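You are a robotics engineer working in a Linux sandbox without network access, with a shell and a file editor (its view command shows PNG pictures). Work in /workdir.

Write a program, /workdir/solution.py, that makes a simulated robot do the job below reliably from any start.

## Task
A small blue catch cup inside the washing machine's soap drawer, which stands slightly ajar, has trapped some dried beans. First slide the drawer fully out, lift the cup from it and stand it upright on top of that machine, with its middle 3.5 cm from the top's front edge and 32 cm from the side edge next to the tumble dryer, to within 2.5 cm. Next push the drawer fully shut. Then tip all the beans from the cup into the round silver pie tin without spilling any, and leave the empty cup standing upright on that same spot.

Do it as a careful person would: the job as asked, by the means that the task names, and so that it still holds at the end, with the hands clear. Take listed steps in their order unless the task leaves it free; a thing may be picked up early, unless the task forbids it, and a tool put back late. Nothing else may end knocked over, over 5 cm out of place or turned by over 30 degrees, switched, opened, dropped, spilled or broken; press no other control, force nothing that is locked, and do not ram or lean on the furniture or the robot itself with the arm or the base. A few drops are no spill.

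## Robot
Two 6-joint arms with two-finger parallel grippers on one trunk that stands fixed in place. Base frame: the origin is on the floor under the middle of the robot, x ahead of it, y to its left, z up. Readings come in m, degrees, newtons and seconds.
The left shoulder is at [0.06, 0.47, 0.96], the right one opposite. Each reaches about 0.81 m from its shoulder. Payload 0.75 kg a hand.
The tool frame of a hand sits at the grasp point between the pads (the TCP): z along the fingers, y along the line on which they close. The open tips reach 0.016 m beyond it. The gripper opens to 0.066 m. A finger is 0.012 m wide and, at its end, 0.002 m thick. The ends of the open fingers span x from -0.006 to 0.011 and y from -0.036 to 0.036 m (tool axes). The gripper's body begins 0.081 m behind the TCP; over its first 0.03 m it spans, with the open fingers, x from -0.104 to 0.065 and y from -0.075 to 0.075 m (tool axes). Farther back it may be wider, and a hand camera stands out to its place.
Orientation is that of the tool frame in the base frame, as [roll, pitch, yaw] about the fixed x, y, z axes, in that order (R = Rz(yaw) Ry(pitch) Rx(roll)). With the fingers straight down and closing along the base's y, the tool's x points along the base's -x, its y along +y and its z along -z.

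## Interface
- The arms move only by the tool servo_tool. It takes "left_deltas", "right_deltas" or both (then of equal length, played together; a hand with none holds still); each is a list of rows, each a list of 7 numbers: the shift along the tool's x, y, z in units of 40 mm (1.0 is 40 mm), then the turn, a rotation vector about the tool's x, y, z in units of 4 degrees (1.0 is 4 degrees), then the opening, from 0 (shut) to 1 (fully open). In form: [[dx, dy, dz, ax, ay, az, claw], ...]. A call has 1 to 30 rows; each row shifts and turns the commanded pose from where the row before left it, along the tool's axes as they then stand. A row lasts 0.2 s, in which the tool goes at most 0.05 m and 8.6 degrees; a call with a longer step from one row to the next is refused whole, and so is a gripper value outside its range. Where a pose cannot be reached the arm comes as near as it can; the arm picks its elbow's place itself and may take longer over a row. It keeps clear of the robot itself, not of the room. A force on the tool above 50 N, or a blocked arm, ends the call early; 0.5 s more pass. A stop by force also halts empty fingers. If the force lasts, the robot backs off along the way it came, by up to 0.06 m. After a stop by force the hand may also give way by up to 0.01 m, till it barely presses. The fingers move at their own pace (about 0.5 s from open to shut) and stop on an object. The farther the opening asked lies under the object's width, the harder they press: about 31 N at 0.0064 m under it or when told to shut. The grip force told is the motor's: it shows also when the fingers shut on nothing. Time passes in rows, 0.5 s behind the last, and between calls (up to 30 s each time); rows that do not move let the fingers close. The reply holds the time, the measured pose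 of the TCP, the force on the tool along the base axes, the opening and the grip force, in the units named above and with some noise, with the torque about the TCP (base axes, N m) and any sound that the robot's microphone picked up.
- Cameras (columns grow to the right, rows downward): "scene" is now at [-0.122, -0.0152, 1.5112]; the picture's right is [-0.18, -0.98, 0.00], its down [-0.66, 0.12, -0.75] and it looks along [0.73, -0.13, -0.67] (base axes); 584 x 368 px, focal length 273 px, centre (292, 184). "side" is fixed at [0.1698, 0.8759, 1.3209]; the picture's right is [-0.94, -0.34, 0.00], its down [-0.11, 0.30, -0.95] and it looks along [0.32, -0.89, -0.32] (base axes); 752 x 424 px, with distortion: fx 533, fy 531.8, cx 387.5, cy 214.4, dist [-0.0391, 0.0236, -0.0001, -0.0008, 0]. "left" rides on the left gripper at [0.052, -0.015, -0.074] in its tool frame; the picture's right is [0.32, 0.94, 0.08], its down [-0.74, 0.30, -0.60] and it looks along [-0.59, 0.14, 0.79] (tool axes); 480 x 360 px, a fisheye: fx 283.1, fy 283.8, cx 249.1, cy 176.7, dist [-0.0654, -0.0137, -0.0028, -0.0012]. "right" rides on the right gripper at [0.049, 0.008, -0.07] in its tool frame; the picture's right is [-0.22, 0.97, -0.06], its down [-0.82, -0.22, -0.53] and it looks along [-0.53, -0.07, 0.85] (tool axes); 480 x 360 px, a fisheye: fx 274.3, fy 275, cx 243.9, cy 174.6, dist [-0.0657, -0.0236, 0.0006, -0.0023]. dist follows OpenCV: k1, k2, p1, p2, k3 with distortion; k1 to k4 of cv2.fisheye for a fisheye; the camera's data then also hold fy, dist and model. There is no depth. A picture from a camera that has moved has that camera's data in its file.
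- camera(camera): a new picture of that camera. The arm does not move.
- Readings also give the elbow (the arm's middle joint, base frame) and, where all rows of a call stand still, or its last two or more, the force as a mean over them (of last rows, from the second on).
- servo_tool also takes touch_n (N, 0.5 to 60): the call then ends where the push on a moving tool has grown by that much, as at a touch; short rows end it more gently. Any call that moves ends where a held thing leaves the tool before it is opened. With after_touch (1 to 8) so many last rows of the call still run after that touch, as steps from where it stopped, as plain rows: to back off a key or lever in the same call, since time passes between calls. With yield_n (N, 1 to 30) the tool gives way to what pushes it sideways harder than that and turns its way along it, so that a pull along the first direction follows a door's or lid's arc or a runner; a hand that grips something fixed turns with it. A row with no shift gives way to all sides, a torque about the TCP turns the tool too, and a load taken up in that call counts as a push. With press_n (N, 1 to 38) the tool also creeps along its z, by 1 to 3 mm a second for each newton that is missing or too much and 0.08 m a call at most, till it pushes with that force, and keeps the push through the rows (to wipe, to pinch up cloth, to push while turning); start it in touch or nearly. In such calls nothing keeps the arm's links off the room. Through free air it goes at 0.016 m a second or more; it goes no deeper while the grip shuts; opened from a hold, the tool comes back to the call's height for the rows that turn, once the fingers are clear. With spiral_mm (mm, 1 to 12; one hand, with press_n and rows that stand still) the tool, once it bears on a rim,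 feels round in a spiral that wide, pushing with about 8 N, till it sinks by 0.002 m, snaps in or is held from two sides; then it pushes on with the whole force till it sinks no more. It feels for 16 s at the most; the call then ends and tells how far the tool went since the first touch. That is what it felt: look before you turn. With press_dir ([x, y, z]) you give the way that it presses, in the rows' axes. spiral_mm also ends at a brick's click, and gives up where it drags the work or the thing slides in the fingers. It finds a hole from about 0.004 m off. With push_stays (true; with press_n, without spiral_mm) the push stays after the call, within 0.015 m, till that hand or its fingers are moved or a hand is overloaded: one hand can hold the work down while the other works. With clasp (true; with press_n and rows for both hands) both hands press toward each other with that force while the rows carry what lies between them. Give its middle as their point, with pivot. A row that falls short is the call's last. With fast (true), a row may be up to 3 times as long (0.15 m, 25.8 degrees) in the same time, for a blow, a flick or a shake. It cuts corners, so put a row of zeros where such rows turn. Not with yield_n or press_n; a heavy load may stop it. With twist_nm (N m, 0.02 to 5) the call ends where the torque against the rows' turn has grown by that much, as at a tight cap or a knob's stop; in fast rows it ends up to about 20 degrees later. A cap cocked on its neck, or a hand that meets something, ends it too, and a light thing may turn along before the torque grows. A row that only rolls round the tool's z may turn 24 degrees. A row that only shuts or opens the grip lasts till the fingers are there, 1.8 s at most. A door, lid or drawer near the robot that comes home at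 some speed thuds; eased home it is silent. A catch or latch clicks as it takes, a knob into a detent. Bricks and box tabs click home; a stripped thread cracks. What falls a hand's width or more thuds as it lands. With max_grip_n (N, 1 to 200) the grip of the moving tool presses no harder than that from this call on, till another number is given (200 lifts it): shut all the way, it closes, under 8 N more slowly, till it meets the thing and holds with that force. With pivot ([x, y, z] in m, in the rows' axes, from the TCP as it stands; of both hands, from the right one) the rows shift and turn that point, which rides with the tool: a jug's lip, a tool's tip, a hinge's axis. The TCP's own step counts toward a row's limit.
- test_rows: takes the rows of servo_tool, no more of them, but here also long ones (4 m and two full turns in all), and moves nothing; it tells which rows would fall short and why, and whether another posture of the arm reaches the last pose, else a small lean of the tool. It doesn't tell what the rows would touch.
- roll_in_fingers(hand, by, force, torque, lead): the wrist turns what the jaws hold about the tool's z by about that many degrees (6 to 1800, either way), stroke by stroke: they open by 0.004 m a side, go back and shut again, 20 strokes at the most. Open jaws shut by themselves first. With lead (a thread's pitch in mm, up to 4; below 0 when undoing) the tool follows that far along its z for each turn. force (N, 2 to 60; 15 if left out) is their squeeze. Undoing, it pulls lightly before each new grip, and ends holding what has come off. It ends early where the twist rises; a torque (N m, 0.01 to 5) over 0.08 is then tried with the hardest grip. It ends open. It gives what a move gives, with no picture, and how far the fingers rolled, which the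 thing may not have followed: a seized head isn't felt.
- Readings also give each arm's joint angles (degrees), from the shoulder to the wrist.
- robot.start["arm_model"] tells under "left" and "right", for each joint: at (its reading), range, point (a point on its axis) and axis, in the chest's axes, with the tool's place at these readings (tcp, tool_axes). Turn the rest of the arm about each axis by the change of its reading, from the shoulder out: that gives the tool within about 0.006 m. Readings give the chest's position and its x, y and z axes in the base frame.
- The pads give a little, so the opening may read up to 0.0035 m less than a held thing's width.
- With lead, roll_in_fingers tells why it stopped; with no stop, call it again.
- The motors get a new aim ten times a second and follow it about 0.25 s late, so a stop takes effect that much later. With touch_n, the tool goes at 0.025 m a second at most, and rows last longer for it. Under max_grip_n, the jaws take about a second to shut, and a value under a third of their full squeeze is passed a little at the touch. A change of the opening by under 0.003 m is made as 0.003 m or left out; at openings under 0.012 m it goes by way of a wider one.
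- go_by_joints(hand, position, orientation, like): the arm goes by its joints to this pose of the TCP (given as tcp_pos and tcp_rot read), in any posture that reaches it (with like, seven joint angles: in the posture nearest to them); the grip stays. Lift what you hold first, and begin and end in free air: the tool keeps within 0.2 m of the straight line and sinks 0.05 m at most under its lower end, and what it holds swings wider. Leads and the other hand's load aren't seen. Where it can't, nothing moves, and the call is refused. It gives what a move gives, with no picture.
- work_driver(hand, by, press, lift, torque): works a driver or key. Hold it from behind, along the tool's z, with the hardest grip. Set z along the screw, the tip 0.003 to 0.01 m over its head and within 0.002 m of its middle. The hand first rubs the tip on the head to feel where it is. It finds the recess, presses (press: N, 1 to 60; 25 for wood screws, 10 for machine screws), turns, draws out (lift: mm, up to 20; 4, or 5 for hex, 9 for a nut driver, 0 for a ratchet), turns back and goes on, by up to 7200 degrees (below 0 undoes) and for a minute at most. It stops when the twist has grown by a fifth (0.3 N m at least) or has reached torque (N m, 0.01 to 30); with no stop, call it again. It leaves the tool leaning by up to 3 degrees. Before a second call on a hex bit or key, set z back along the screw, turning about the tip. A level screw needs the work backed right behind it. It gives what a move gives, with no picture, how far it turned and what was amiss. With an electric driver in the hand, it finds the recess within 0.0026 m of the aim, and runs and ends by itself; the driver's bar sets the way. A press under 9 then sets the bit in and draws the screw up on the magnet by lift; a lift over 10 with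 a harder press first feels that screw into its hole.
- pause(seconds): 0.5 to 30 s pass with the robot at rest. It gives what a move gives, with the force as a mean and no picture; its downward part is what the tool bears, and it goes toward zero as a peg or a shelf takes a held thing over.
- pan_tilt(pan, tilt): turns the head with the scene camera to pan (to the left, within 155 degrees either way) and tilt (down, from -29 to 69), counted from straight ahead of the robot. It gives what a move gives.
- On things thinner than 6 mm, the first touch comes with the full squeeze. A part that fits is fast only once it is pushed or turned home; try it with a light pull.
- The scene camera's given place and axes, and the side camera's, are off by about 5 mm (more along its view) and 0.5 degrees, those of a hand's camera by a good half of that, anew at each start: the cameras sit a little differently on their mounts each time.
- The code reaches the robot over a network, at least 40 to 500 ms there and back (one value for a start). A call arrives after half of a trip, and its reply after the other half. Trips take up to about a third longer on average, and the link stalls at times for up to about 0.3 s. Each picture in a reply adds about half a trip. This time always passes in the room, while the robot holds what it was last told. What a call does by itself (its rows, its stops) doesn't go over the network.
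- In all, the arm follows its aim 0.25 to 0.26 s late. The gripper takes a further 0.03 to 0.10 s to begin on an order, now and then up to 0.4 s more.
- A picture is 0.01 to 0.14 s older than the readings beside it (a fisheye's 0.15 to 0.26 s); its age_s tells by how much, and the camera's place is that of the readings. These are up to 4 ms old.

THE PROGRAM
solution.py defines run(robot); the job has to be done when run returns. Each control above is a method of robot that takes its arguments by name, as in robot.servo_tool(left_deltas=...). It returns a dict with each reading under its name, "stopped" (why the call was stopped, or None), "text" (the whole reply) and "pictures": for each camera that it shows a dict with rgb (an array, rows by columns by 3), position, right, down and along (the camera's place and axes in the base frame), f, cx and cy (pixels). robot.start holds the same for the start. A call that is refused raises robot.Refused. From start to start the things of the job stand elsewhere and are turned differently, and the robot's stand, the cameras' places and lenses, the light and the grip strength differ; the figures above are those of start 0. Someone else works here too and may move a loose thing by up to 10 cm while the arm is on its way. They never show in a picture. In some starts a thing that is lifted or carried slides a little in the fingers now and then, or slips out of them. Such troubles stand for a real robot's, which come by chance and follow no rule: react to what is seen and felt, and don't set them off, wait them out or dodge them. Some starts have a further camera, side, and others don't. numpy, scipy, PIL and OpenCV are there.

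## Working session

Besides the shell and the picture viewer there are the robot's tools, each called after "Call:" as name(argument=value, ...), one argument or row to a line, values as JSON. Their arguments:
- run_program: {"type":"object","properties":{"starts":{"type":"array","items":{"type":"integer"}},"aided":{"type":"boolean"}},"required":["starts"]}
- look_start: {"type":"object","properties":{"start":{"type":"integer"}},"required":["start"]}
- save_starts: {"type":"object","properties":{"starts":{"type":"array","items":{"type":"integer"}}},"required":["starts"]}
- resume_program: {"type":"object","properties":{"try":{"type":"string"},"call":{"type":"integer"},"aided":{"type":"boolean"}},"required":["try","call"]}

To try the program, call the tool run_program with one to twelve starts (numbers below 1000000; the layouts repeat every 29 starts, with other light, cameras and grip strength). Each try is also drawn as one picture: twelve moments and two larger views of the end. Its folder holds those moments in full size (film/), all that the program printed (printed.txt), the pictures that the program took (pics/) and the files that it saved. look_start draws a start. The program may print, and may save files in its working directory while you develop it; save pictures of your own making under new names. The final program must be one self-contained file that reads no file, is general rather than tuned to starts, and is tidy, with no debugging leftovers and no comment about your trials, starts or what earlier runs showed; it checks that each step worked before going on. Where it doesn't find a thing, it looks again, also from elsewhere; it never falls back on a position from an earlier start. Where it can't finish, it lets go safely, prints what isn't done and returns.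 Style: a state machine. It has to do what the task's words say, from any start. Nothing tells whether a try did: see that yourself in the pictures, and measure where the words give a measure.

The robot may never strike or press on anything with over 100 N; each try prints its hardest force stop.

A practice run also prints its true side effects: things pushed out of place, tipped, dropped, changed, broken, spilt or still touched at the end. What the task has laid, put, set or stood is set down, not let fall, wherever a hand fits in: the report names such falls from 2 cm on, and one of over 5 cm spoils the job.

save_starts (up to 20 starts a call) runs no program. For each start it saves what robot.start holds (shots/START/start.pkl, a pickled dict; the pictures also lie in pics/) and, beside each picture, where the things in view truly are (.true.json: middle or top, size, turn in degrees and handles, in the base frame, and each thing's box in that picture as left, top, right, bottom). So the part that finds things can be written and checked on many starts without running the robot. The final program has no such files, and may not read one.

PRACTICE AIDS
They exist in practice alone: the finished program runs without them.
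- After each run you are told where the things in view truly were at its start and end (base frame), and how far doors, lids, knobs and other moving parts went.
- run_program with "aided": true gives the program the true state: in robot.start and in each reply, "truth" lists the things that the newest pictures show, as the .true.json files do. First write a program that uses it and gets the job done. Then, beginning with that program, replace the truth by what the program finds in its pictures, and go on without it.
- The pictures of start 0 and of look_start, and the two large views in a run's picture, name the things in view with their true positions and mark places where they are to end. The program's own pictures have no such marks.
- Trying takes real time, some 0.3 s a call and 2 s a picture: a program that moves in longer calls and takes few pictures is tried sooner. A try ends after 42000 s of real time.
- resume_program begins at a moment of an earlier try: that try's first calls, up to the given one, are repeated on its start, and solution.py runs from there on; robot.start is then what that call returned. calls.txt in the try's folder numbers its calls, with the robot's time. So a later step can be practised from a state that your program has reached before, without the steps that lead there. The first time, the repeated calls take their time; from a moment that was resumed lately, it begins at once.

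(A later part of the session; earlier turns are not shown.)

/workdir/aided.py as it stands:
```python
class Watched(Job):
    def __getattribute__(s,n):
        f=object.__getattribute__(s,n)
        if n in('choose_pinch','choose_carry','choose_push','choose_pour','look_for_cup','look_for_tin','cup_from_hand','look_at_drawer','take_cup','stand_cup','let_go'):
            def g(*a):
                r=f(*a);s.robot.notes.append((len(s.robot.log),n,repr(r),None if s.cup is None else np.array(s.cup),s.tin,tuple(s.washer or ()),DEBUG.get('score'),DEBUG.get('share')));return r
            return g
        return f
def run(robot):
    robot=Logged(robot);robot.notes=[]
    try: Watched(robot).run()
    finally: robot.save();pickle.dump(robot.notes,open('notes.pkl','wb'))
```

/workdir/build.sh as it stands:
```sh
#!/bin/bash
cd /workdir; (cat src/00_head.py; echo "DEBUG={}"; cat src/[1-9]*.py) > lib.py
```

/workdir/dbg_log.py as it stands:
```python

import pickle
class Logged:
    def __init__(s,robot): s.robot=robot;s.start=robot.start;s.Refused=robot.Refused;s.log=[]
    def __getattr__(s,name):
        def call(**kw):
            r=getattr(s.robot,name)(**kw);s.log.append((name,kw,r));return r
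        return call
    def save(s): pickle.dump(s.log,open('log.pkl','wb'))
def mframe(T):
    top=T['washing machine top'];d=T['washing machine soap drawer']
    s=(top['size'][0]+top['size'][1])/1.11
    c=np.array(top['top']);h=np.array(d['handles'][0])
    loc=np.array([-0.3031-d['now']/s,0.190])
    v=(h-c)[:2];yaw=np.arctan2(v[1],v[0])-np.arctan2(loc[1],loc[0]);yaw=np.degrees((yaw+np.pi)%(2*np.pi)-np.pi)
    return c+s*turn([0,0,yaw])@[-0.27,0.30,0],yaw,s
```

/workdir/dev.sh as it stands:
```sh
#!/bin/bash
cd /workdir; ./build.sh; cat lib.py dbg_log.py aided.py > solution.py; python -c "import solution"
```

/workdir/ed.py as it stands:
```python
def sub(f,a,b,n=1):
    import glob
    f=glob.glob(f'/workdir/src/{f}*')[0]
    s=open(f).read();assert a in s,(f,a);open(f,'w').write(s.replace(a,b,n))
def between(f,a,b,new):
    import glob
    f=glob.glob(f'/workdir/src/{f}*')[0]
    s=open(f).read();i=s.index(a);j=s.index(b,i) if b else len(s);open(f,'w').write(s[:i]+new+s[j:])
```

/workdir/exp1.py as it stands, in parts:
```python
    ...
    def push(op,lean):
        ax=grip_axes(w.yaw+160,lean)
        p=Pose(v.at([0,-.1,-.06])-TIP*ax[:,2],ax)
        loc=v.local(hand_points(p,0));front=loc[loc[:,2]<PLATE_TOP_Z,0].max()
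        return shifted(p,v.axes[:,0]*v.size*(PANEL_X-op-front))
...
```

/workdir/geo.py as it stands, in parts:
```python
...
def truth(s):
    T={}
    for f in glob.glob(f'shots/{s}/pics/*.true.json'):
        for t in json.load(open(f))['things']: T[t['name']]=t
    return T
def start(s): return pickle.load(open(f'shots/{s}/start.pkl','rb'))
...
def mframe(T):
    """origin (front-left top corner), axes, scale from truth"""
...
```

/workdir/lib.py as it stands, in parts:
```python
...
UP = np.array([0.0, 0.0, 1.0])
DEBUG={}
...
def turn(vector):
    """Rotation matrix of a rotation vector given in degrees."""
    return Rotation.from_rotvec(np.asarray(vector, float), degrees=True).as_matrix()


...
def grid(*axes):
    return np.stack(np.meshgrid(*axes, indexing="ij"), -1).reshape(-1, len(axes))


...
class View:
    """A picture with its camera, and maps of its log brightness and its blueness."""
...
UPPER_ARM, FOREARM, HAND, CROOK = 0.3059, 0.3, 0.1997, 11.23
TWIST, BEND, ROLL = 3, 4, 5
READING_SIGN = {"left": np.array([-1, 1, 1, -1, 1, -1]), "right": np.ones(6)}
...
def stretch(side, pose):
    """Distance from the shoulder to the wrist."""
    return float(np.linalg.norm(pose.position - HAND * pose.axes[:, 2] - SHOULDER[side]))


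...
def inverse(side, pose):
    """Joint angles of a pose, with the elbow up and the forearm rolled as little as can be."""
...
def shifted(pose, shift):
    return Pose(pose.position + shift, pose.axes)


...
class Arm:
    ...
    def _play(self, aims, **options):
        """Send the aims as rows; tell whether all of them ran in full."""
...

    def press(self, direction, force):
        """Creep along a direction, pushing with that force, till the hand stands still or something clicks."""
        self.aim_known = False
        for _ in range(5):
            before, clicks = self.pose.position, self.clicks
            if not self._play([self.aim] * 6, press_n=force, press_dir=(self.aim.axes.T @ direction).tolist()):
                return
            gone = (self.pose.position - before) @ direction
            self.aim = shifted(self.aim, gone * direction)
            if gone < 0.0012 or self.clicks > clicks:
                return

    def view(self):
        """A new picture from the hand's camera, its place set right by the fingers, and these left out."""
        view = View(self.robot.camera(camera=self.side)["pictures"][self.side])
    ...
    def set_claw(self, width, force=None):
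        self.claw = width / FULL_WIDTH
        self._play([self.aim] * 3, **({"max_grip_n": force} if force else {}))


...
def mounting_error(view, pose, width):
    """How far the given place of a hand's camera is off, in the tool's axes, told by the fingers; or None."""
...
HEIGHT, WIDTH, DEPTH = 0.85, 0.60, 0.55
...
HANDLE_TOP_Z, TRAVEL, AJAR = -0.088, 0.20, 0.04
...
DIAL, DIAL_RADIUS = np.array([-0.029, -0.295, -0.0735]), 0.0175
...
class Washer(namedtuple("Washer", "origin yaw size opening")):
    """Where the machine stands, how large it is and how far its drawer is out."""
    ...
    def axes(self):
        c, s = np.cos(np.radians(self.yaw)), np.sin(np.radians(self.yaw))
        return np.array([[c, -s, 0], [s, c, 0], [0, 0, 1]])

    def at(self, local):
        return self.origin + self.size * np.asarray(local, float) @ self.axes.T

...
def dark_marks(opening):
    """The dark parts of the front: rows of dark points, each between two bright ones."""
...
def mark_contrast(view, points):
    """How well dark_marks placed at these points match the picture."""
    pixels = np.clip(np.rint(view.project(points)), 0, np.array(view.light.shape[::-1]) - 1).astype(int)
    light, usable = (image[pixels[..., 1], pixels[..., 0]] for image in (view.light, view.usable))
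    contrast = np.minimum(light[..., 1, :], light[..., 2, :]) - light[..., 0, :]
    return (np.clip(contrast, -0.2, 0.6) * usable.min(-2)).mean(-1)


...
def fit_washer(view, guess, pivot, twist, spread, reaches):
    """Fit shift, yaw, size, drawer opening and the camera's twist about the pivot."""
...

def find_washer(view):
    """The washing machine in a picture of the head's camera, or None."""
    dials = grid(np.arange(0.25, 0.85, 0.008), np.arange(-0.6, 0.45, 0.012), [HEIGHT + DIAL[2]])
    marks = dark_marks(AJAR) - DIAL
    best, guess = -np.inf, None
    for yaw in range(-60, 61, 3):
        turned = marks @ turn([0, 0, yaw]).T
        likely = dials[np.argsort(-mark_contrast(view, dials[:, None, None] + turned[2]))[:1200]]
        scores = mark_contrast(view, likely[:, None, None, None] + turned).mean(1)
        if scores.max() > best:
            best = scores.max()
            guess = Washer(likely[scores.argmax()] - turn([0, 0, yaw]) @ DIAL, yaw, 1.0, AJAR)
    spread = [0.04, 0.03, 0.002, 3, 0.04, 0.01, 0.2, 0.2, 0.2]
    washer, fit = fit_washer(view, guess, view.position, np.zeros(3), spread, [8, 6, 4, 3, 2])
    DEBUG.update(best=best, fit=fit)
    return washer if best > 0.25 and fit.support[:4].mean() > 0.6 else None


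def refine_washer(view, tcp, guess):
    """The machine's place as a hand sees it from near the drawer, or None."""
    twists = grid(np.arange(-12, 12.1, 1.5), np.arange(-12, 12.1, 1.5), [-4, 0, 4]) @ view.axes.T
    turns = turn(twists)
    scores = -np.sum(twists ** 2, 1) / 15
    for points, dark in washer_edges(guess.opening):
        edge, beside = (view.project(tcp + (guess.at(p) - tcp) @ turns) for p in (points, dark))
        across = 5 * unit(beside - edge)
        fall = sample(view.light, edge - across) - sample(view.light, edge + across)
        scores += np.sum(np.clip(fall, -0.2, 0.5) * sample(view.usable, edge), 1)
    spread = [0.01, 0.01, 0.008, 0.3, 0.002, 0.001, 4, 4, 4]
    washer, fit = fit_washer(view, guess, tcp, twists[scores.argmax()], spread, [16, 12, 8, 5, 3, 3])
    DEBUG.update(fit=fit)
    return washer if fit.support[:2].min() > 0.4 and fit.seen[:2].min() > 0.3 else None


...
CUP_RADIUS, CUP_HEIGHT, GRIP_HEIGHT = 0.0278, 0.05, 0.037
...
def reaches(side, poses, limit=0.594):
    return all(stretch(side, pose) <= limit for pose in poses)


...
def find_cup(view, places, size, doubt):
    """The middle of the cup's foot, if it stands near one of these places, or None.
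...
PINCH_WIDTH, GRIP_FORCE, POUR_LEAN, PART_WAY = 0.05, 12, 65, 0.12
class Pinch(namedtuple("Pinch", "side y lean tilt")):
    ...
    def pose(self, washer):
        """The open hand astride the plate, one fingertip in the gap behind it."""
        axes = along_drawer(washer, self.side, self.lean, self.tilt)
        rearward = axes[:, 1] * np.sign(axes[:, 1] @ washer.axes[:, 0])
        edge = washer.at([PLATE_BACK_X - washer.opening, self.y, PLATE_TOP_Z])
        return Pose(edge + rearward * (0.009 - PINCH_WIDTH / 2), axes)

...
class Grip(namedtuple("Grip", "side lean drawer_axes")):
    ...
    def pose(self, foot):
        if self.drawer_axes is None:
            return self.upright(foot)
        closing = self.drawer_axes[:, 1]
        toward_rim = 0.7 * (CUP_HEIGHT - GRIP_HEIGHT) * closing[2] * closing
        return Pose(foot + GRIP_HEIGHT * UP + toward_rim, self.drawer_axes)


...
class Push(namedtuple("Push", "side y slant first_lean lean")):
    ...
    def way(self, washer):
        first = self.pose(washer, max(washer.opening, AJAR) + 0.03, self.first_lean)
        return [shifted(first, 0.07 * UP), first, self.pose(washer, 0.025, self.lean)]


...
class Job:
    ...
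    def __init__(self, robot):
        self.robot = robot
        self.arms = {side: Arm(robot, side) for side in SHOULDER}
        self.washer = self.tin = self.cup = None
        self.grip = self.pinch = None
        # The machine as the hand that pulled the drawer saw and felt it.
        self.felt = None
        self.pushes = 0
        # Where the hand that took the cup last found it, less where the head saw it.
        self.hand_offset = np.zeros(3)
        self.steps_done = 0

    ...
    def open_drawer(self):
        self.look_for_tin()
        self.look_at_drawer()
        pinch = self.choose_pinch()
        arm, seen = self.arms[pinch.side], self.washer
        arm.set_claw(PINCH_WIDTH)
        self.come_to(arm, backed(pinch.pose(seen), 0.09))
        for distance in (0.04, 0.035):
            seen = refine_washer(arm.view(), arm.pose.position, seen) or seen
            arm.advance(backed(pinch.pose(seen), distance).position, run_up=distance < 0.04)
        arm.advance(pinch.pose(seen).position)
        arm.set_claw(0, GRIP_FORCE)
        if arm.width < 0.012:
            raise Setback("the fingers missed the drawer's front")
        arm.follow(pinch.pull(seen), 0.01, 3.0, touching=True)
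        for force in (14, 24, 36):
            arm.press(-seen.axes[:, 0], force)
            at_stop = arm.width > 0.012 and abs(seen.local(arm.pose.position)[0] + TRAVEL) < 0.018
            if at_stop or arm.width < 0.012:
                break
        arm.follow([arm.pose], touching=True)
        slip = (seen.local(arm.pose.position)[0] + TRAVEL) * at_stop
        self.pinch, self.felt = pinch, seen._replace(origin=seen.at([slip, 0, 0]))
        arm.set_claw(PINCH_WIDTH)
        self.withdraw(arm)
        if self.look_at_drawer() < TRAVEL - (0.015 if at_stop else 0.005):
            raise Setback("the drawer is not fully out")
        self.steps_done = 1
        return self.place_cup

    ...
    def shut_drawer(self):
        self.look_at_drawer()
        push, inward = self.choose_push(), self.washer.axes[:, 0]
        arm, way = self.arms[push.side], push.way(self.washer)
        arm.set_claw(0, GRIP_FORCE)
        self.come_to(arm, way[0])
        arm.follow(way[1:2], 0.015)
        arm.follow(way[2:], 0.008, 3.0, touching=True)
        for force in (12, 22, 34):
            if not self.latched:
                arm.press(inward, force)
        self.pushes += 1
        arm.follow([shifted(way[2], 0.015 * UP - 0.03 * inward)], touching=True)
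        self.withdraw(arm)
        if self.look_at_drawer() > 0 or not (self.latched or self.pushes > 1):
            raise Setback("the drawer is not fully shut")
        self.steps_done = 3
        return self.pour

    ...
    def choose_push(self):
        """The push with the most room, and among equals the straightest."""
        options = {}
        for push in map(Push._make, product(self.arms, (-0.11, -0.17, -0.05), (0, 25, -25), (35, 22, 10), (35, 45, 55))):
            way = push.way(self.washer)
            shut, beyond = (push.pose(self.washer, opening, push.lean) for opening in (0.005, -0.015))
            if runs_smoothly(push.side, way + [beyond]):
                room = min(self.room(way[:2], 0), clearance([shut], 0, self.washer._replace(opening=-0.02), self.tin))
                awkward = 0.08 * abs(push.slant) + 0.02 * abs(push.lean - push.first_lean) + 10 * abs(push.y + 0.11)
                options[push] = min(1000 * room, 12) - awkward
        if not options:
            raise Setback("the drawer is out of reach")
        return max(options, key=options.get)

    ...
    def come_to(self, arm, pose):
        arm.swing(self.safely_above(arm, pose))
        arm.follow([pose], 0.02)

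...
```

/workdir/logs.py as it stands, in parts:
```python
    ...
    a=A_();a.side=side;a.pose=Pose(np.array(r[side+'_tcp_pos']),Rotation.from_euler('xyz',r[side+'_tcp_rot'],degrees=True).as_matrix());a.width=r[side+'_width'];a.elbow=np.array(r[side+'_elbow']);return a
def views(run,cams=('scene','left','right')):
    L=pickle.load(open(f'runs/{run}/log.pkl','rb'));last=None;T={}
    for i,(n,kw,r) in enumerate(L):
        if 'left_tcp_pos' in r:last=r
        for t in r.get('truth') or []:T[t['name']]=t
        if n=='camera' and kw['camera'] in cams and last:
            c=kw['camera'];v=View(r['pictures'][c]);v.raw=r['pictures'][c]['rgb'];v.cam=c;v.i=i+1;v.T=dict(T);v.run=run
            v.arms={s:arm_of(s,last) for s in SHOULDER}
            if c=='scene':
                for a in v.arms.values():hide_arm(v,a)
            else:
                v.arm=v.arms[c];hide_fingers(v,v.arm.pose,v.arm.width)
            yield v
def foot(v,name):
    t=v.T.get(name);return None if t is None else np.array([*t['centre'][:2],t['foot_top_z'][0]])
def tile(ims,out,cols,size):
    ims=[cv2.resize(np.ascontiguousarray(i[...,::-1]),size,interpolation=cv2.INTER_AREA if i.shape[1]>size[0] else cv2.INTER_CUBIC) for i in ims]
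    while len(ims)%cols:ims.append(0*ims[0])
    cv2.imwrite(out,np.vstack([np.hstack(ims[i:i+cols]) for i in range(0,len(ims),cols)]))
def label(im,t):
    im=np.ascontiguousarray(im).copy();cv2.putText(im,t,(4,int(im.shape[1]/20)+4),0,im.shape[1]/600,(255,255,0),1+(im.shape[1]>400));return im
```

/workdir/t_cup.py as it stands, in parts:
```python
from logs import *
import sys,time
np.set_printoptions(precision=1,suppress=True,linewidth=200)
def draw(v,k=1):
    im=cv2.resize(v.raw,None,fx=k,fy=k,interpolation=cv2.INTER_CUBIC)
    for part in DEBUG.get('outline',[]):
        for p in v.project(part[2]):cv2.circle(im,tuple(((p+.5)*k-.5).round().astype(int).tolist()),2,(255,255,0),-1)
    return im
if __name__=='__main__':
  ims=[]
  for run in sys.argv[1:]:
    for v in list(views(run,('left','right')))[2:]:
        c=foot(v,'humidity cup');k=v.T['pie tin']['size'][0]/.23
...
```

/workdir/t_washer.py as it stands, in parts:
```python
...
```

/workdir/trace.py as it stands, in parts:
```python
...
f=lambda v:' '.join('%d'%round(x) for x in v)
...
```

```bash
cd /workdir && python - <<'E'
import geo
m=geo.start(0)['arm_model']
for s in('left','right'):print(m[s]['range'])
from logs import *
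import glob
# marks on the washer vs. on the dryer
R=[]
for s in range(40):
    v=View(geo.start(s)['pictures']['scene']);o,Rm,k=geo.mframe(geo.truth(s));w=find_washer(v)
    d=w._replace(origin=w.at([-.02,.65,0]))
    R.append([mark_contrast(v,x.at(dark_marks(AJAR))) for x in(w,d)])
np.set_printoptions(precision=2,suppress=True,linewidth=200);R=np.array(R);print(R.mean(0),R.min(0),R.max(0),sep='\n')
E
```

```text
[[-175.0, 175.0], [-104.0, 70.0], [0.0, 0.0], [2.0, 178.0], [-175.0, 175.0], [-105.0, 126.0], [-175.0, 175.0]]
[[-175.0, 175.0], [-104.0, 70.0], [0.0, 0.0], [2.0, 178.0], [-175.0, 175.0], [-105.0, 126.0], [-175.0, 175.0]]
[[ 0.6   0.6   0.57  0.45  0.56]
 [-0.05  0.59  0.4   0.02  0.52]]
[[ 0.57  0.6   0.45  0.17 -0.2 ]
 [-0.14  0.12 -0.02 -0.05 -0.08]]
[[0.6  0.6  0.6  0.57 0.6 ]
 [0.   0.6  0.6  0.12 0.6 ]]
```

```bash
cd /workdir && python - <<'E'
from ed import *
between('40','def find_washer','def refine_washer','''def find_washer(view):
    """The washing machine in a picture of the head's camera, or None. The gap of its drawer tells it from the dryer."""
    dials = grid(np.arange(0.25, 0.85, 0.008), np.arange(-0.6, 0.45, 0.01), [HEIGHT + DIAL[2]])
    marks = dark_marks(AJAR) - DIAL
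    guesses = []
    for yaw in range(-60, 61, 2):
        turned = marks @ turn([0, 0, yaw]).T
        likely = dials[np.argsort(-mark_contrast(view, dials[:, None, None] + turned[0]))[:800]]
        scores = np.average(mark_contrast(view, likely[:, None, None, None] + turned), 1, [2, 1, 1, 1, 1])
        guesses.append((scores.max(), Washer(likely[scores.argmax()] - turn([0, 0, yaw]) @ DIAL, yaw, 1.0, AJAR)))
    spread = [0.04, 0.03, 0.002, 3, 0.04, 0.01, 0.2, 0.2, 0.2]
    fits = [fit_washer(view, guess, view.position, np.zeros(3), spread, [8, 6, 4, 3, 2])
            for _, guess in sorted(guesses, key=lambda guess: -guess[0])[:3]]
    washer, fit = max(fits, key=lambda found: found[1].support @ found[1].seen)
    DEBUG.update(best=max(g[0] for g in guesses), fit=fit)
    return washer if fit.support[:2].min() > 0.5 and fit.support[2:4].mean() > 0.4 else None


''')
sub('50',"    return all(stretch(side, pose) <= limit for pose in poses)","    return all(stretch(side, pose) <= limit and inverse(side, pose)[STOOP] <= MOST_STOOP for pose in poses)")
sub('20',"TWIST, BEND, ROLL = 3, 4, 5","STOOP, TWIST, BEND = 1, 3, 4\nMOST_STOOP = 67")
between('30','    def press(','    def view','''    def press(self, direction, force):
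        """Creep along a direction, pushing with that force; tell whether the hand came to stand or something clicked."""
        self.aim_known = False
        for _ in range(5):
            before, clicks = self.pose.position, self.clicks
            if not self._play([self.aim] * 6, press_n=force, press_dir=(self.aim.axes.T @ direction).tolist()):
                return False
            gone = (self.pose.position - before) @ direction
            self.aim = shifted(self.aim, gone * direction)
            if gone < 0.0012 or self.clicks > clicks:
                return True
        return False

''')
sub('70',"        self.pushes = 0\n","        # The pushes tried on the drawer, and whether each ended against a firm stop.\n        self.pushes = {}\n")
sub('70','''                arm.press(inward, force)
        self.pushes += 1
''','''                self.pushes[push] = arm.press(inward, force)
''')
sub('70',"        arm.set_claw(0, GRIP_FORCE)\n        self.come_to(arm, way[0])","        self.pushes[push] = False\n        arm.set_claw(0, GRIP_FORCE)\n        self.come_to(arm, way[0])")
sub('70',"self.pushes > 1)","sum(self.pushes.values()) > 1)")
sub('70',"                options[push] = min(1000 * room, 12) - awkward\n","                tried = sum(2 * (push.side == old.side) + 4 * (push.lean == old.lean) for old in self.pushes)\n                options[push] = min(1000 * room, 12) - awkward - tried\n")
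E
./dev.sh; python t_washer.py; python t_plan.py | cut -d'|' -f1,2,3,4 | sed 's/\[.*//' | awk 'NR==5||NR==6||NR==9||NR==28||NR==29||NR==24||NR==27||/None/'; python - <<'E'
from logs import *
import glob
for run in sorted(glob.glob('runs/01[234]*')):
    v=next(views(run[5:],('scene',)));w=find_washer(v);print(run[5:],w.origin.round(3),'%.2f'%DEBUG['best'],DEBUG['fit'].support.round(1)[:4])
E
```

```text
[-2.6  0.1  0.1 -0.1  0.1 37.9 55.7] [5.3 4.7 3.4 0.3 0.4 0.8 4.1] [-11.3  -9.1  -6.1  -0.7  -0.7  36.2  38.2] [ 99.6  99.5  99.  100.  100.   43.   75.4  75.1  99.8  88.6 100. ] 1.679704189300537
4 l (-0.06, 0, 38) -3 | l 0 6 8 R | ('right', 15) l (-0.17, 0, 10, 45) 29 | ('r', 25, 14, 9) 
5 l (-0.068, 15, 38) -3 | l 5 6 8 R | ('right', 15) l (-0.11, 0, 35, 55) 14 | ('r', 25, 22, 8) 
8 l (-0.06, 0, 38) -3 | r 0 6 12 S | ('right', 15) r (-0.11, 0, 35, 55) 27 | ('r', 25, 22, 8) 
23 l (-0.068, 0, 22) 10 | r 0 0 13 S | ('right', 15) r (-0.11, 0, 35, 35) 27 | ('r', 25, 22, 8) 
26 l (-0.068, 0, 22) 10 | r 0 0 13 S | ('right', 15) r (-0.11, 0, 22, 35) 27 | ('r', 25, 22, 9) 
27 l (-0.076, 0, 38) 4 | l 0 12 8 R | ('right', 15) r (-0.17, 25, 35, 45) 27 | ('r', 25, 11, 8) 
28 l (-0.068, 0, 22) 10 | r 5 12 8 S | ('right', 15) l (-0.11, 0, 35, 35) 27 | ('r', 25, 21, 8) 
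012_start16 [0.557 0.182 0.836] 0.58 [1. 1. 1. 1.]
012_start27 [0.64  0.014 0.852] 0.39 [1. 1. 1. 1.]
012_start4 [0.463 0.16  0.826] 0.56 [1. 1. 1. 1.]
012_start8 [0.53  0.047 0.854] 0.59 [1. 1. 1. 1.]
013_start2 [0.469 0.307 0.864] 0.54 [1. 1. 1. 1.]
013_start27 [0.64  0.014 0.852] 0.39 [1. 1. 1. 1.]
013_start4 [0.463 0.16  0.826] 0.56 [1. 1. 1. 1.]
014_start15 [0.441 0.235 0.863] 0.57 [1. 1. 1. 1.]
014_start26 [0.471 0.036 0.828] 0.56 [1. 1. 1. 1.]
014_start27 [0.641 0.014 0.852] 0.38 [1. 1. 1. 1.]
014_start4 [0.462 0.16  0.826] 0.56 [1. 1. 1. 1.]
```

```bash
cd /workdir; ./dev.sh
```

```text
(no output)
```

Call:
run_program(
  starts=[33,27,5,8,28,6],
  aided=true,
)

```text
start 33: the program ran to its end; ended at 263 s after 168 calls; force stops 0; side effects: none; picture: runs/015_start33/film.png
truly, at the start (base frame, m): washing machine soap drawer middle [0.484, 0.048, 0.75], slid to 0.039 (shut 0.0, open 0.195); humidity cup middle [0.511, 0.087, 0.746], turned 173.0 degrees; washing machine top top [0.692, -0.16, 0.828], turned -97.0 degrees; pie tin middle [0.539, 0.053, 0.846], turned -86.0 degrees; washing machine program dial middle [0.412, -0.121, 0.756], turned to -0.0 degrees (shut 0.0, open 315.0); tumble dryer start button middle [0.446, 0.248, 0.741], slid to -0.0 (shut 0.0, open 0.002); tumble dryer power button middle [0.459, 0.35, 0.741], slid to -0.0 (shut 0.0, open 0.002); washing machine power button middle [0.402, -0.272, 0.741], slid to -0.0 (shut 0.0, open 0.002)
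truly, at the end (base frame, m): washing machine soap drawer middle [0.522, 0.043, 0.75], slid to -0.0 (shut 0.0, open 0.195); humidity cup middle [0.467, -0.16, 0.853], turned 155.0 degrees; washing machine top top [0.692, -0.16, 0.828], turned -97.0 degrees; pie tin middle [0.539, 0.053, 0.846], turned -86.0 degrees; tumble dryer program dial middle [0.469, 0.501, 0.756], turned to -0.0 degrees (shut 0.0, open 315.0)
truly, parts that move: washing machine soap drawer slides from 0 (shut) to 195 (open) mm: 39 at the start, -0 to 195.1 on the way, -0 at the end; washing machine program dial turns from 0 (shut) to 315 (open) degrees: -0 at the start, -0 to -0 on the way, -0 at the end; tumble dryer start button slides from 0 (shut) to 2 (open) mm: -0 at the start, -0 to -0 on the way, -0 at the end; tumble dryer power button slides from 0 (shut) to 2 (open) mm: -0 at the start, -0 to -0 on the way, -0 at the end; washing machine power button slides from 0 (shut) to 2 (open) mm: -0 at the start, -0 to -0 on the way, -0 at the end; tumble dryer program dial turns from 0 (shut) to 315 (open) degrees: -0 at the start, -0 to -0 on the way, -0 at the end; washing machine start button slides from 0 (shut) to 2 (open) mm: -0 at the start, -0 to -0 on the way, -0 at the end; washing machine door turns from 0 (shut) to 130 (open) degrees: 0 at the start, 0 to 0 on the way, 0 at the end
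The job is done.

start 27: the program ran to its end; ended at 409 s after 227 calls; force stops 2, the hardest at 50 N; side effects: none; picture: runs/015_start27/film.png
truly, at the start (base frame, m): washing machine soap drawer middle [0.587, -0.092, 0.775], slid to 0.04 (shut 0.0, open 0.2); humidity cup middle [0.634, -0.077, 0.771], turned 136.0 degrees; washing machine top top [0.627, -0.391, 0.855], turned -134.0 degrees; pie tin middle [0.698, -0.264, 0.874], turned 66.0 degrees; washing machine program dial middle [0.424, -0.185, 0.782], turned to -0.0 degrees (shut 0.0, open 315.0); washing machine power button middle [0.321, -0.301, 0.766], slid to -0.0 (shut 0.0, open 0.002)
truly, at the end (base frame, m): washing machine soap drawer middle [0.615, -0.12, 0.775], slid to 0.0001 (shut 0.0, open 0.2); humidity cup middle [0.444, -0.238, 0.88], turned 135.0 degrees; washing machine top top [0.627, -0.391, 0.855], turned -134.0 degrees; pie tin middle [0.698, -0.264, 0.874], turned 66.0 degrees; can of soup middle [0.568, -0.448, 0.91], turned -100.0 degrees; washing machine start button middle [0.247, -0.376, 0.766], slid to -0.0 (shut 0.0, open 0.002); washing machine power button middle [0.321, -0.301, 0.766], slid to -0.0 (shut 0.0, open 0.002)
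truly, parts that move: washing machine soap drawer slides from 0 (shut) to 200 (open) mm: 40 at the start, -0 to 200 on the way, 0.1 at the end; washing machine program dial turns from 0 (shut) to 315 (open) degrees: -0 at the start, -0 to -0 on the way, -0 at the end; washing machine power button slides from 0 (shut) to 2 (open) mm: -0 at the start, -0 to -0 on the way, -0 at the end; washing machine start button slides from 0 (shut) to 2 (open) mm: -0 at the start, -0 to -0 on the way, -0 at the end; tumble dryer start button slides from 0 (shut) to 2 (open) mm: -0 at the start, -0 to -0 on the way, -0 at the end; tumble dryer power button slides from 0 (shut) to 2 (open) mm: -0 at the start, -0 to -0 on the way, -0 at the end; tumble dryer program dial turns from 0 (shut) to 315 (open) degrees: -0 at the start, -0 to -0 on the way, -0 at the end; washing machine door turns from 0 (shut) to 130 (open) degrees: 0 at the start, 0 to 0 on the way, 0 at the end
pour: the tin's place is in doubt
The job is done.

start 5: the program ran to its end; ended at 359 s after 241 calls; force stops 0; side effects: none; picture: runs/015_start5/film.png
truly, at the start (base frame, m): washing machine soap drawer middle [0.5, 0.073, 0.765], slid to 0.04 (shut 0.0, open 0.2); humidity cup middle [0.519, 0.119, 0.762], turned -176.0 degrees; washing machine top top [0.751, -0.094, 0.846], turned -86.0 degrees; pie tin middle [0.55, 0.078, 0.864], turned 13.0 degrees; tumble dryer start button middle [0.422, 0.267, 0.756], slid to -0.0 (shut 0.0, open 0.002); washing machine program dial middle [0.462, -0.111, 0.772], turned to -0.0 degrees (shut 0.0, open 315.0); tumble dryer power button middle [0.414, 0.372, 0.756], slid to -0.0 (shut 0.0, open 0.002)
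truly, at the end (base frame, m): washing machine soap drawer middle [0.54, 0.076, 0.765], slid to -0.0 (shut 0.0, open 0.2); humidity cup middle [0.513, -0.13, 0.871], turned 143.0 degrees; washing machine top top [0.751, -0.094, 0.846], turned -86.0 degrees; pie tin middle [0.55, 0.078, 0.864], turned 13.0 degrees; tumble dryer program dial middle [0.394, 0.526, 0.772], turned to -0.0 degrees (shut 0.0, open 315.0)
truly, parts that move: washing machine soap drawer slides from 0 (shut) to 200 (open) mm: 40 at the start, -0 to 200 on the way, -0 at the end; tumble dryer start button slides from 0 (shut) to 2 (open) mm: -0 at the start, -0 to -0 on the way, -0 at the end; washing machine program dial turns from 0 (shut) to 315 (open) degrees: -0 at the start, -0 to -0 on the way, -0 at the end; tumble dryer power button slides from 0 (shut) to 2 (open) mm: -0 at the start, -0 to -0 on the way, -0 at the end; tumble dryer program dial turns from 0 (shut) to 315 (open) degrees: -0 at the start, -0 to -0 on the way, -0 at the end; washing machine power button slides from 0 (shut) to 2 (open) mm: -0 at the start, -0 to -0 on the way, -0 at the end; washing machine door turns from 0 (shut) to 130 (open) degrees: 0 at the start, 0 to 0 on the way, 0 at the end; washing machine start button slides from 0 (shut) to 2 (open) mm: -0 at the start, -0 to -0 on the way, -0 at the end
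place_cup: the right hand was held up on its way
pour: the tin's place is in doubt
The job is done.

start 8: the program ran to its end; ended at 349 s after 212 calls; force stops 0; side effects: none; picture: runs/015_start8/film.png
truly, at the start (base frame, m): washing machine soap drawer middle [0.564, -0.07, 0.763], slid to 0.04 (shut 0.0, open 0.2); humidity cup middle [0.591, -0.028, 0.76], turned 175.0 degrees; washing machine top top [0.787, -0.273, 0.844], turned -95.0 degrees; pie tin middle [0.625, -0.047, 0.862], turned 91.0 degrees; washing machine program dial middle [0.499, -0.246, 0.77], turned to -0.0 degrees (shut 0.0, open 315.0); tumble dryer start button middle [0.517, 0.134, 0.754], slid to -0.0 (shut 0.0, open 0.002)
truly, at the end (base frame, m): washing machine soap drawer middle [0.604, -0.073, 0.763], slid to -0.0 (shut 0.0, open 0.2); humidity cup middle [0.557, -0.269, 0.869], turned 113.0 degrees; washing machine top top [0.787, -0.273, 0.844], turned -95.0 degrees; pie tin middle [0.625, -0.047, 0.862], turned 91.0 degrees; mason jar middle [0.588, -0.474, 0.921], turned -167.0 degrees
truly, parts that move: washing machine soap drawer slides from 0 (shut) to 200 (open) mm: 40 at the start, -0 to 200 on the way, -0 at the end; washing machine program dial turns from 0 (shut) to 315 (open) degrees: -0 at the start, -0 to -0 on the way, -0 at the end; tumble dryer start button slides from 0 (shut) to 2 (open) mm: -0 at the start, -0 to -0 on the way, -0 at the end; tumble dryer power button slides from 0 (shut) to 2 (open) mm: -0 at the start, -0 to -0 on the way, -0 at the end; tumble dryer program dial turns from 0 (shut) to 315 (open) degrees: -0 at the start, -0 to -0 on the way, -0 at the end; washing machine power button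 slides from 0 (shut) to 2 (open) mm: -0 at the start, -0 to -0 on the way, -0 at the end; washing machine door turns from 0 (shut) to 130 (open) degrees: 0 at the start, 0 to 0 on the way, 0 at the end
pour: the cup is not where it was
pour: the cup is not where it was
pour: the cup is not where it was
pour: the cup is not where it was
pour: the cup is not where it was
pour: the cup is not where it was
pour: the cup is not where it was
pour: the cup is not where it was
pour: the cup is not where it was
pour: the cup is not where it was
pour: the cup is not where it was
Not done: tip the beans into the tin; leave the empty cup on its spot

start 28: the program ran to its end; ended at 283 s after 170 calls; force stops 0; side effects: none; picture: runs/015_start28/film.png
truly, at the start (base frame, m): washing machine soap drawer middle [0.512, 0.008, 0.776], slid to 0.04 (shut 0.0, open 0.2); humidity cup middle [0.539, 0.05, 0.773], turned 175.0 degrees; washing machine top top [0.732, -0.198, 0.856], turned -95.0 degrees; pie tin middle [0.6, 0.015, 0.875], turned -62.0 degrees; washing machine program dial middle [0.445, -0.167, 0.783], turned to -0.0 degrees (shut 0.0, open 315.0); tumble dryer start button middle [0.467, 0.213, 0.767], slid to -0.0 (shut 0.0, open 0.002)
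truly, at the end (base frame, m): washing machine soap drawer middle [0.552, 0.005, 0.776], slid to -0.0 (shut 0.0, open 0.2); humidity cup middle [0.497, -0.189, 0.882], turned 136.0 degrees; washing machine top top [0.732, -0.198, 0.856], turned -95.0 degrees; pie tin middle [0.6, 0.015, 0.875], turned -62.0 degrees; washing machine start button middle [0.429, -0.427, 0.767], slid to -0.0 (shut 0.0, open 0.002); tumble dryer program dial middle [0.483, 0.472, 0.783], turned to -0.0 degrees (shut 0.0, open 315.0); washing machine power button middle [0.439, -0.322, 0.767], slid to -0.0 (shut 0.0, open 0.002)
truly, parts that move: washing machine soap drawer slides from 0 (shut) to 200 (open) mm: 40 at the start, -0 to 200 on the way, -0 at the end; washing machine program dial turns from 0 (shut) to 315 (open) degrees: -0 at the start, -0 to -0 on the way, -0 at the end; tumble dryer start button slides from 0 (shut) to 2 (open) mm: -0 at the start, -0 to -0 on the way, -0 at the end; tumble dryer program dial turns from 0 (shut) to 315 (open) degrees: -0 at the start, -0 to -0 on the way, -0 at the end; washing machine start button slides from 0 (shut) to 2 (open) mm: -0 at the start, -0 to -0 on the way, -0 at the end; washing machine power button slides from 0 (shut) to 2 (open) mm: -0 at the start, -0 to -0 on the way, -0 at the end; tumble dryer power button slides from 0 (shut) to 2 (open) mm: -0 at the start, -0 to -0 on the way, -0 at the end; washing machine door turns from 0 (shut) to 130 (open) degrees: 0 at the start, 0 to 0 on the way, 0 at the end
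check_empty: the cup is not where it was
The job is done.

start 6: the program ran to its end; ended at 227 s after 156 calls; force stops 0; side effects: wick cup is still touched; picture: runs/015_start6/film.png
truly, at the start (base frame, m): washing machine soap drawer middle [0.559, 0.098, 0.759], slid to 0.0392 (shut 0.0, open 0.196); humidity cup middle [0.577, 0.143, 0.755], turned -175.0 degrees; washing machine top top [0.807, -0.062, 0.837], turned -85.0 degrees; pie tin middle [0.653, 0.099, 0.856], turned -168.0 degrees; washing machine program dial middle [0.524, -0.082, 0.766], turned to -0.0 degrees (shut 0.0, open 315.0)
truly, at the end (base frame, m): washing machine soap drawer middle [0.403, 0.084, 0.759], slid to 0.1958 (shut 0.0, open 0.196); humidity cup middle [0.123, -0.005, 0.858], turned -175.0 degrees; washing machine top top [0.807, -0.062, 0.837], turned -85.0 degrees; pie tin middle [0.653, 0.099, 0.856], turned -168.0 degrees; tumble dryer program dial middle [0.449, 0.54, 0.766], turned to -0.0 degrees (shut 0.0, open 315.0)
truly, parts that move: washing machine soap drawer slides from 0 (shut) to 196 (open) mm: 39.2 at the start, 39.2 to 195.8 on the way, 195.8 at the end; washing machine program dial turns from 0 (shut) to 315 (open) degrees: -0 at the start, -0 to -0 on the way, -0 at the end; tumble dryer program dial turns from 0 (shut) to 315 (open) degrees: -0 at the start, -0 to -0 on the way, -0 at the end; tumble dryer power button slides from 0 (shut) to 2 (open) mm: -0 at the start, -0 to -0 on the way, -0 at the end; washing machine power button slides from 0 (shut) to 2 (open) mm: -0 at the start, -0 to -0 on the way, -0 at the end; tumble dryer start button slides from 0 (shut) to 2 (open) mm: -0 at the start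, -0 to -0 on the way, -0 at the end; washing machine door turns from 0 (shut) to 130 (open) degrees: 0 at the start, 0 to 0 on the way, 0 at the end
place_cup: the cup is not where it was
place_cup: the cup is not where it was
place_cup: the cup is not where it was
place_cup: the cup is not where it was
place_cup: the cup is not where it was
place_cup: the cup is not where it was
place_cup: the cup is not where it was
place_cup: the cup is not where it was
place_cup: the cup is not where it was
place_cup: the cup is not where it was
place_cup: the cup is not where it was
Not done: stand the cup on its spot; push the drawer shut; tip the beans into the tin; leave the empty cup on its spot
```

```bash
cd /workdir; python events.py 015_start{33,27,5,28}; cat > t_miss.py <<'E'
from logs import *
from t_cup import draw
import sys
np.set_printoptions(precision=2,suppress=True,linewidth=200)
ims=[]
for run in sys.argv[1:]:
    N=pickle.load(open(f'runs/{run}/notes.pkl','rb'));n=0
    for v in views(run,('left','right')):
        P=[m for m in N if m[0]<v.i]
        if v.i<25 or any(m[0]==v.i and m[1]=='cup_from_hand' for m in N) or n>1 or P[-1][3] is None:continue
        n+=1;a=np.arange(-.036,.037,.003);DEBUG.clear();c=P[-1][3]
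        r=find_cup(v,c+grid(a,a,[-.012,-.006,0,.006,.012]),P[-1][5][2],.01)
        print(run,v.i,P[-1][1],'head err',(c-foot(v,'humidity cup'))*1000,'score %.2f'%DEBUG['score'],*([(DEBUG['fit'].values[:3]-c)*1000,DEBUG['fit'].support,DEBUG['fit'].seen] if 'fit' in DEBUG else []))
        im=draw(v);im[(v.usable==0)&(np.indices(v.usable.shape).sum(0)%12==0)]=(255,0,0);ims.append(label(im,run+' '+str(v.i)))
tile(ims,'v/a.png',3,(480,360))
E
python t_miss.py 015_start{6,8,28}
```

```text
015_start33 6:PINCH 27:CARRY 58:CARRY 95:PUSH 109:POUR 121:slide(9,-1,4)
015_start27 6:PINCH 19:[ stopped in row 3 (left hand): the force on the tool passed its limit a ] 27:CARRY 51:CARRY 75:CARRY 109:PUSH 116:[click stopped in row 5 (left hand): the force on the tool passed its limit a ] 123:POUR 159:LET_GO 161:POUR
015_start5 6:PINCH 27:CARRY 51:CARRY 72:CARRY 81:LET_GO 83:CARRY 120:PUSH 136:POUR 175:LET_GO 177:POUR 202:slide(15,7,0)
015_start28 6:PINCH 27:CARRY 61:PUSH 74:POUR 130:cup(34,-65,0) 135:LET_GO 144:CARRY
015_start6 52 choose_carry head err [-12.9    2.03   0.06] score 0.28 [ 14.19 -13.01  -0.62] [0.92 0.06 0.64 0.9  1.   0.  ] [1. 1. 1. 1. 1. 1.]
015_start6 62 choose_carry head err [-12.8    2.09   0.06] score 0.28 [ 13.97 -13.74  -0.6 ] [0.21 0.06 1.   0.9  1.   0.  ] [1. 1. 1. 1. 1. 1.]
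015_start8 82 cup_from_hand head err [-3.63 -5.05 10.01] score 0.16 [  2.48  28.92 -16.9 ] [1.  1.  0.5 0.8] [1. 1. 1. 1.]
015_start8 95 cup_from_hand head err [-3.62 -5.05 10.01] score 0.15 [  2.32  29.1  -16.68] [1.  1.  0.9 0.8] [1. 1. 1. 1.]
015_start28 131 look_for_cup head err [-36.92  56.38  -0.56] score 0.10
```

View /workdir/v/a.png

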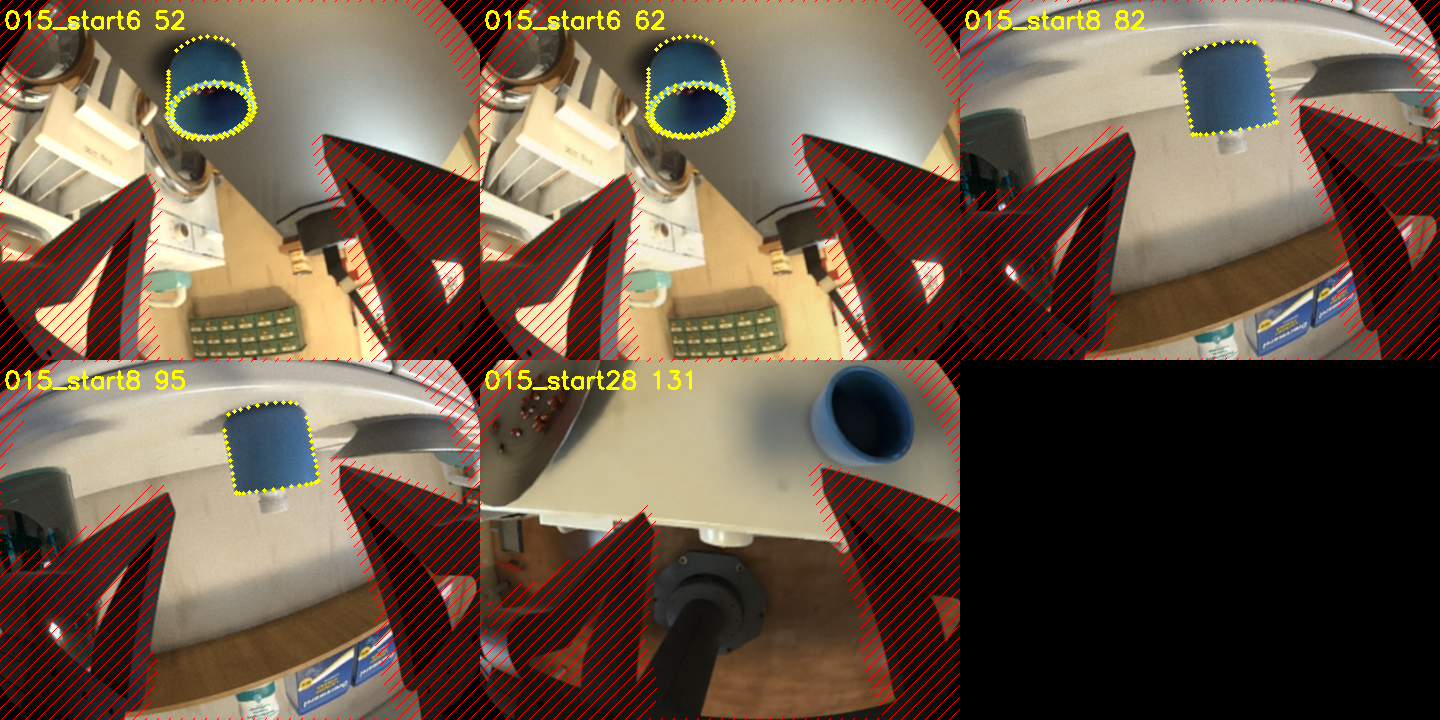

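```bash
cd /workdir && cat > t_look.py <<'E'
"""t_look.py RUN:i,j ... redraw hand looks as the program saw them"""
from logs import *
from t_cup import draw
import sys
np.set_printoptions(precision=1,suppress=True,linewidth=200)
def looks(run):
    N=pickle.load(open(f'runs/{run}/notes.pkl','rb'));L=pickle.load(open(f'runs/{run}/log.pkl','rb'));V=list(views(run,('left','right')));E={}
    for v in V:
        if E.get(v.cam) is None:E[v.cam]=mounting_error(View(L[v.i-1][2]['pictures'][v.cam]),v.arm.pose,v.arm.width)
    for v in V:
        P=[m for m in N if m[0]<v.i]
        if not P or P[-1][3] is None:continue
        if E[v.cam] is not None:v.position-=v.arm.pose.axes@E[v.cam]
        v.head=P[-1][3];v.size=P[-1][5][2];yield v
if __name__=='__main__':
  ims=[]
  for arg in sys.argv[1:]:
    run,I=arg.split(':');I=list(map(int,I.split(',')))
    for v in looks(run):
        if v.i not in I:continue
        a=np.arange(-.036,.037,.003);DEBUG.clear()
        r=find_cup(v,v.head+grid(a,a,[-.012,-.006,0,.006,.012]),v.size,.01);f=DEBUG.get('fit')
        print(run,v.i,'score %.2f'%DEBUG['score'],*(['-true',(f.values[:3]-foot(v,'humidity cup'))*1000,'tool',(f.values[:3]+GRIP_HEIGHT*UP-v.arm.pose.position)@v.arm.pose.axes*1000,f.values[3:5],f.support] if f else []))
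        ims.append(label(draw(v),run+' '+str(v.i)))
  tile(ims,'v/a.png',4,(360,270))
E
python t_look.py 015_start8:80,82 015_start5:76,78,80 015_start33:31,33,35; python trace.py 015_start8 78 82; python trace.py 015_start5 72 81;python trace.py 015_start33 28 46
```

```text
015_start8 80 score 0.23 -true [-31.4   0.2  -3.3] tool [24.9 14.1 84.3] [-1.8  0.1] [0.6 1.  0.  0. ]
015_start8 82 score 0.14 -true [-4.  20.7 -7.5] tool [-19.4   8.3  87.1] [-1.9  2.2] [1.  1.  0.5 0.8]
015_start5 76 score 0.27 -true [ 0.  -6.9 -1.3] tool [  3.9   2.9 101.6] [-3.9 -0.7] [1.  0.4 1. ]
015_start33 31 score 0.19 -true [-3.   2.   0.8] tool [ -3.6  -9.6 102.7] [-1.8  2.2] [1. 1. 1.]
015_start33 33 score 0.22 -true [-0.5  3.8  1.4] tool [ 1.7  2.4 41.3] [-1.7  2. ] [1.  0.9 1.  0.  0.1 0. ]
78 r g0 t145 p 468 -308 1007 q 22 -9 134 -1 -10 1 F 2 -1 8 w66 cup 557 -269 869 0  
79 r g0 t146 p 470 -306 936 q 22 3 139 0 -27 0 F 4 0 9 w66 cup 557 -269 869 0  
    80 cup_from_hand 553 -274 854
81 r s7 t149 p 476 -290 894 q 24 12 137 0 -34 0 F -10 -6 6 w66 cup 557 -269 869 0  
    72 look_for_tin 554 79 850
    72 choose_carry (Grip(side='right', lean=15, drawer_axes=None), array([ 0.51
73 r s3 t121 p 285 -470 1156 q 0 -22 94 0 109 0 F 11 2 9 w66 cup 529 -136 871 0  
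74 r g0 t122 p 511 -160 1012 q 35 30 57 0 79 0 F -16 -12 -6 w66 cup 529 -136 871 0  
75 r s3 t124 p 513 -158 981 q 35 30 63 0 72 0 F 19 12 4 w66 cup 529 -136 871 0  
    76 cup_from_hand 534 -142 850
77 r s9 t127 p 518 -149 946 q 35 31 68 0 64 0 F 2 1 6 w66 cup 529 -136 871 0  
78 r s3 t128 p 518 -149 946 q 35 31 68 0 64 0 F 4 2 6 w66 cup 529 -136 871 0  
79 r s10 t131 p 503 -158 1013 q 35 26 64 0 74 0 F 0 0 -8 w66 cup 529 -136 871 0  
80 r s4 t132 p 497 -164 1072 q 35 25 54 0 84 0 F 0 1 -7 w66 cup 529 -136 871 0  
81 r g0 t134 p 285 -469 1156 q 0 -22 93 0 110 0 F 10 0 7 w66 cup 529 -136 871 0  
    81 let_go 534 -142 850
28 l s3 t46 p 283 470 1152 q 0 -22 94 0 110 0 F -3 -1 -5 w66 cup 357 106 746 0  
29 l g0 t48 p 352 126 996 q -50 14 84 0 75 48 F -11 12 -4 w66 cup 357 106 746 0  
30 l s8 t50 p 354 120 862 q -50 23 98 1 52 47 F 2 -1 6 w66 cup 357 106 746 0  
    31 cup_from_hand 362 111 725
32 l s9 t53 p 350 113 801 q -51 30 100 1 42 47 F 2 -2 5 w66 cup 357 106 746 0  
    33 cup_from_hand 362 111 725
34 l s6 t55 p 350 125 816 q -50 28 100 1 46 47 F 6 -9 -8 w66 cup 357 106 746 0  
35 l s5 t56 p 350 115 803 q -51 30 100 1 42 46 F 3 -1 5 w66 cup 357 106 746 0  
    36 cup_from_hand 362 111 725
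37 l s5 t59 p 349 125 812 q -50 28 100 1 46 47 F 1 -1 -9 w66 cup 357 106 746 0  
38 l s5 t60 p 351 116 801 q -51 30 100 1 43 47 F -3 5 5 w66 cup 357 106 746 0  
    39 cup_from_hand 362 111 725
40 l s5 t62 p 350 124 812 q -50 29 99 1 47 47 F 0 0 -10 w66 cup 357 106 746 0  
41 l s5 t64 p 352 113 801 q -51 30 99 1 43 46 F -4 6 5 w66 cup 357 106 746 0  
    42 cup_from_hand 362 111 725
43 l s7 t66 p 354 110 757 q -51 36 98 1 38 47 F -8 9 6 w66 cup 357 106 746 0  
44 l s3 t68 p 354 110 758 q -51 36 98 1 38 47 F -8 9 5 w54 cup 354 107 746 0  
45 l s15 t72 p 334 111 922 q -53 18 94 1 62 45 F 2 0 -9 w54 cup 336 108 911 1  
46 l s16 t76 p 109 -1 891 q -84 25 88 0 62 0 F 0 1 5 w54 cup 109 -6 878 6  
```

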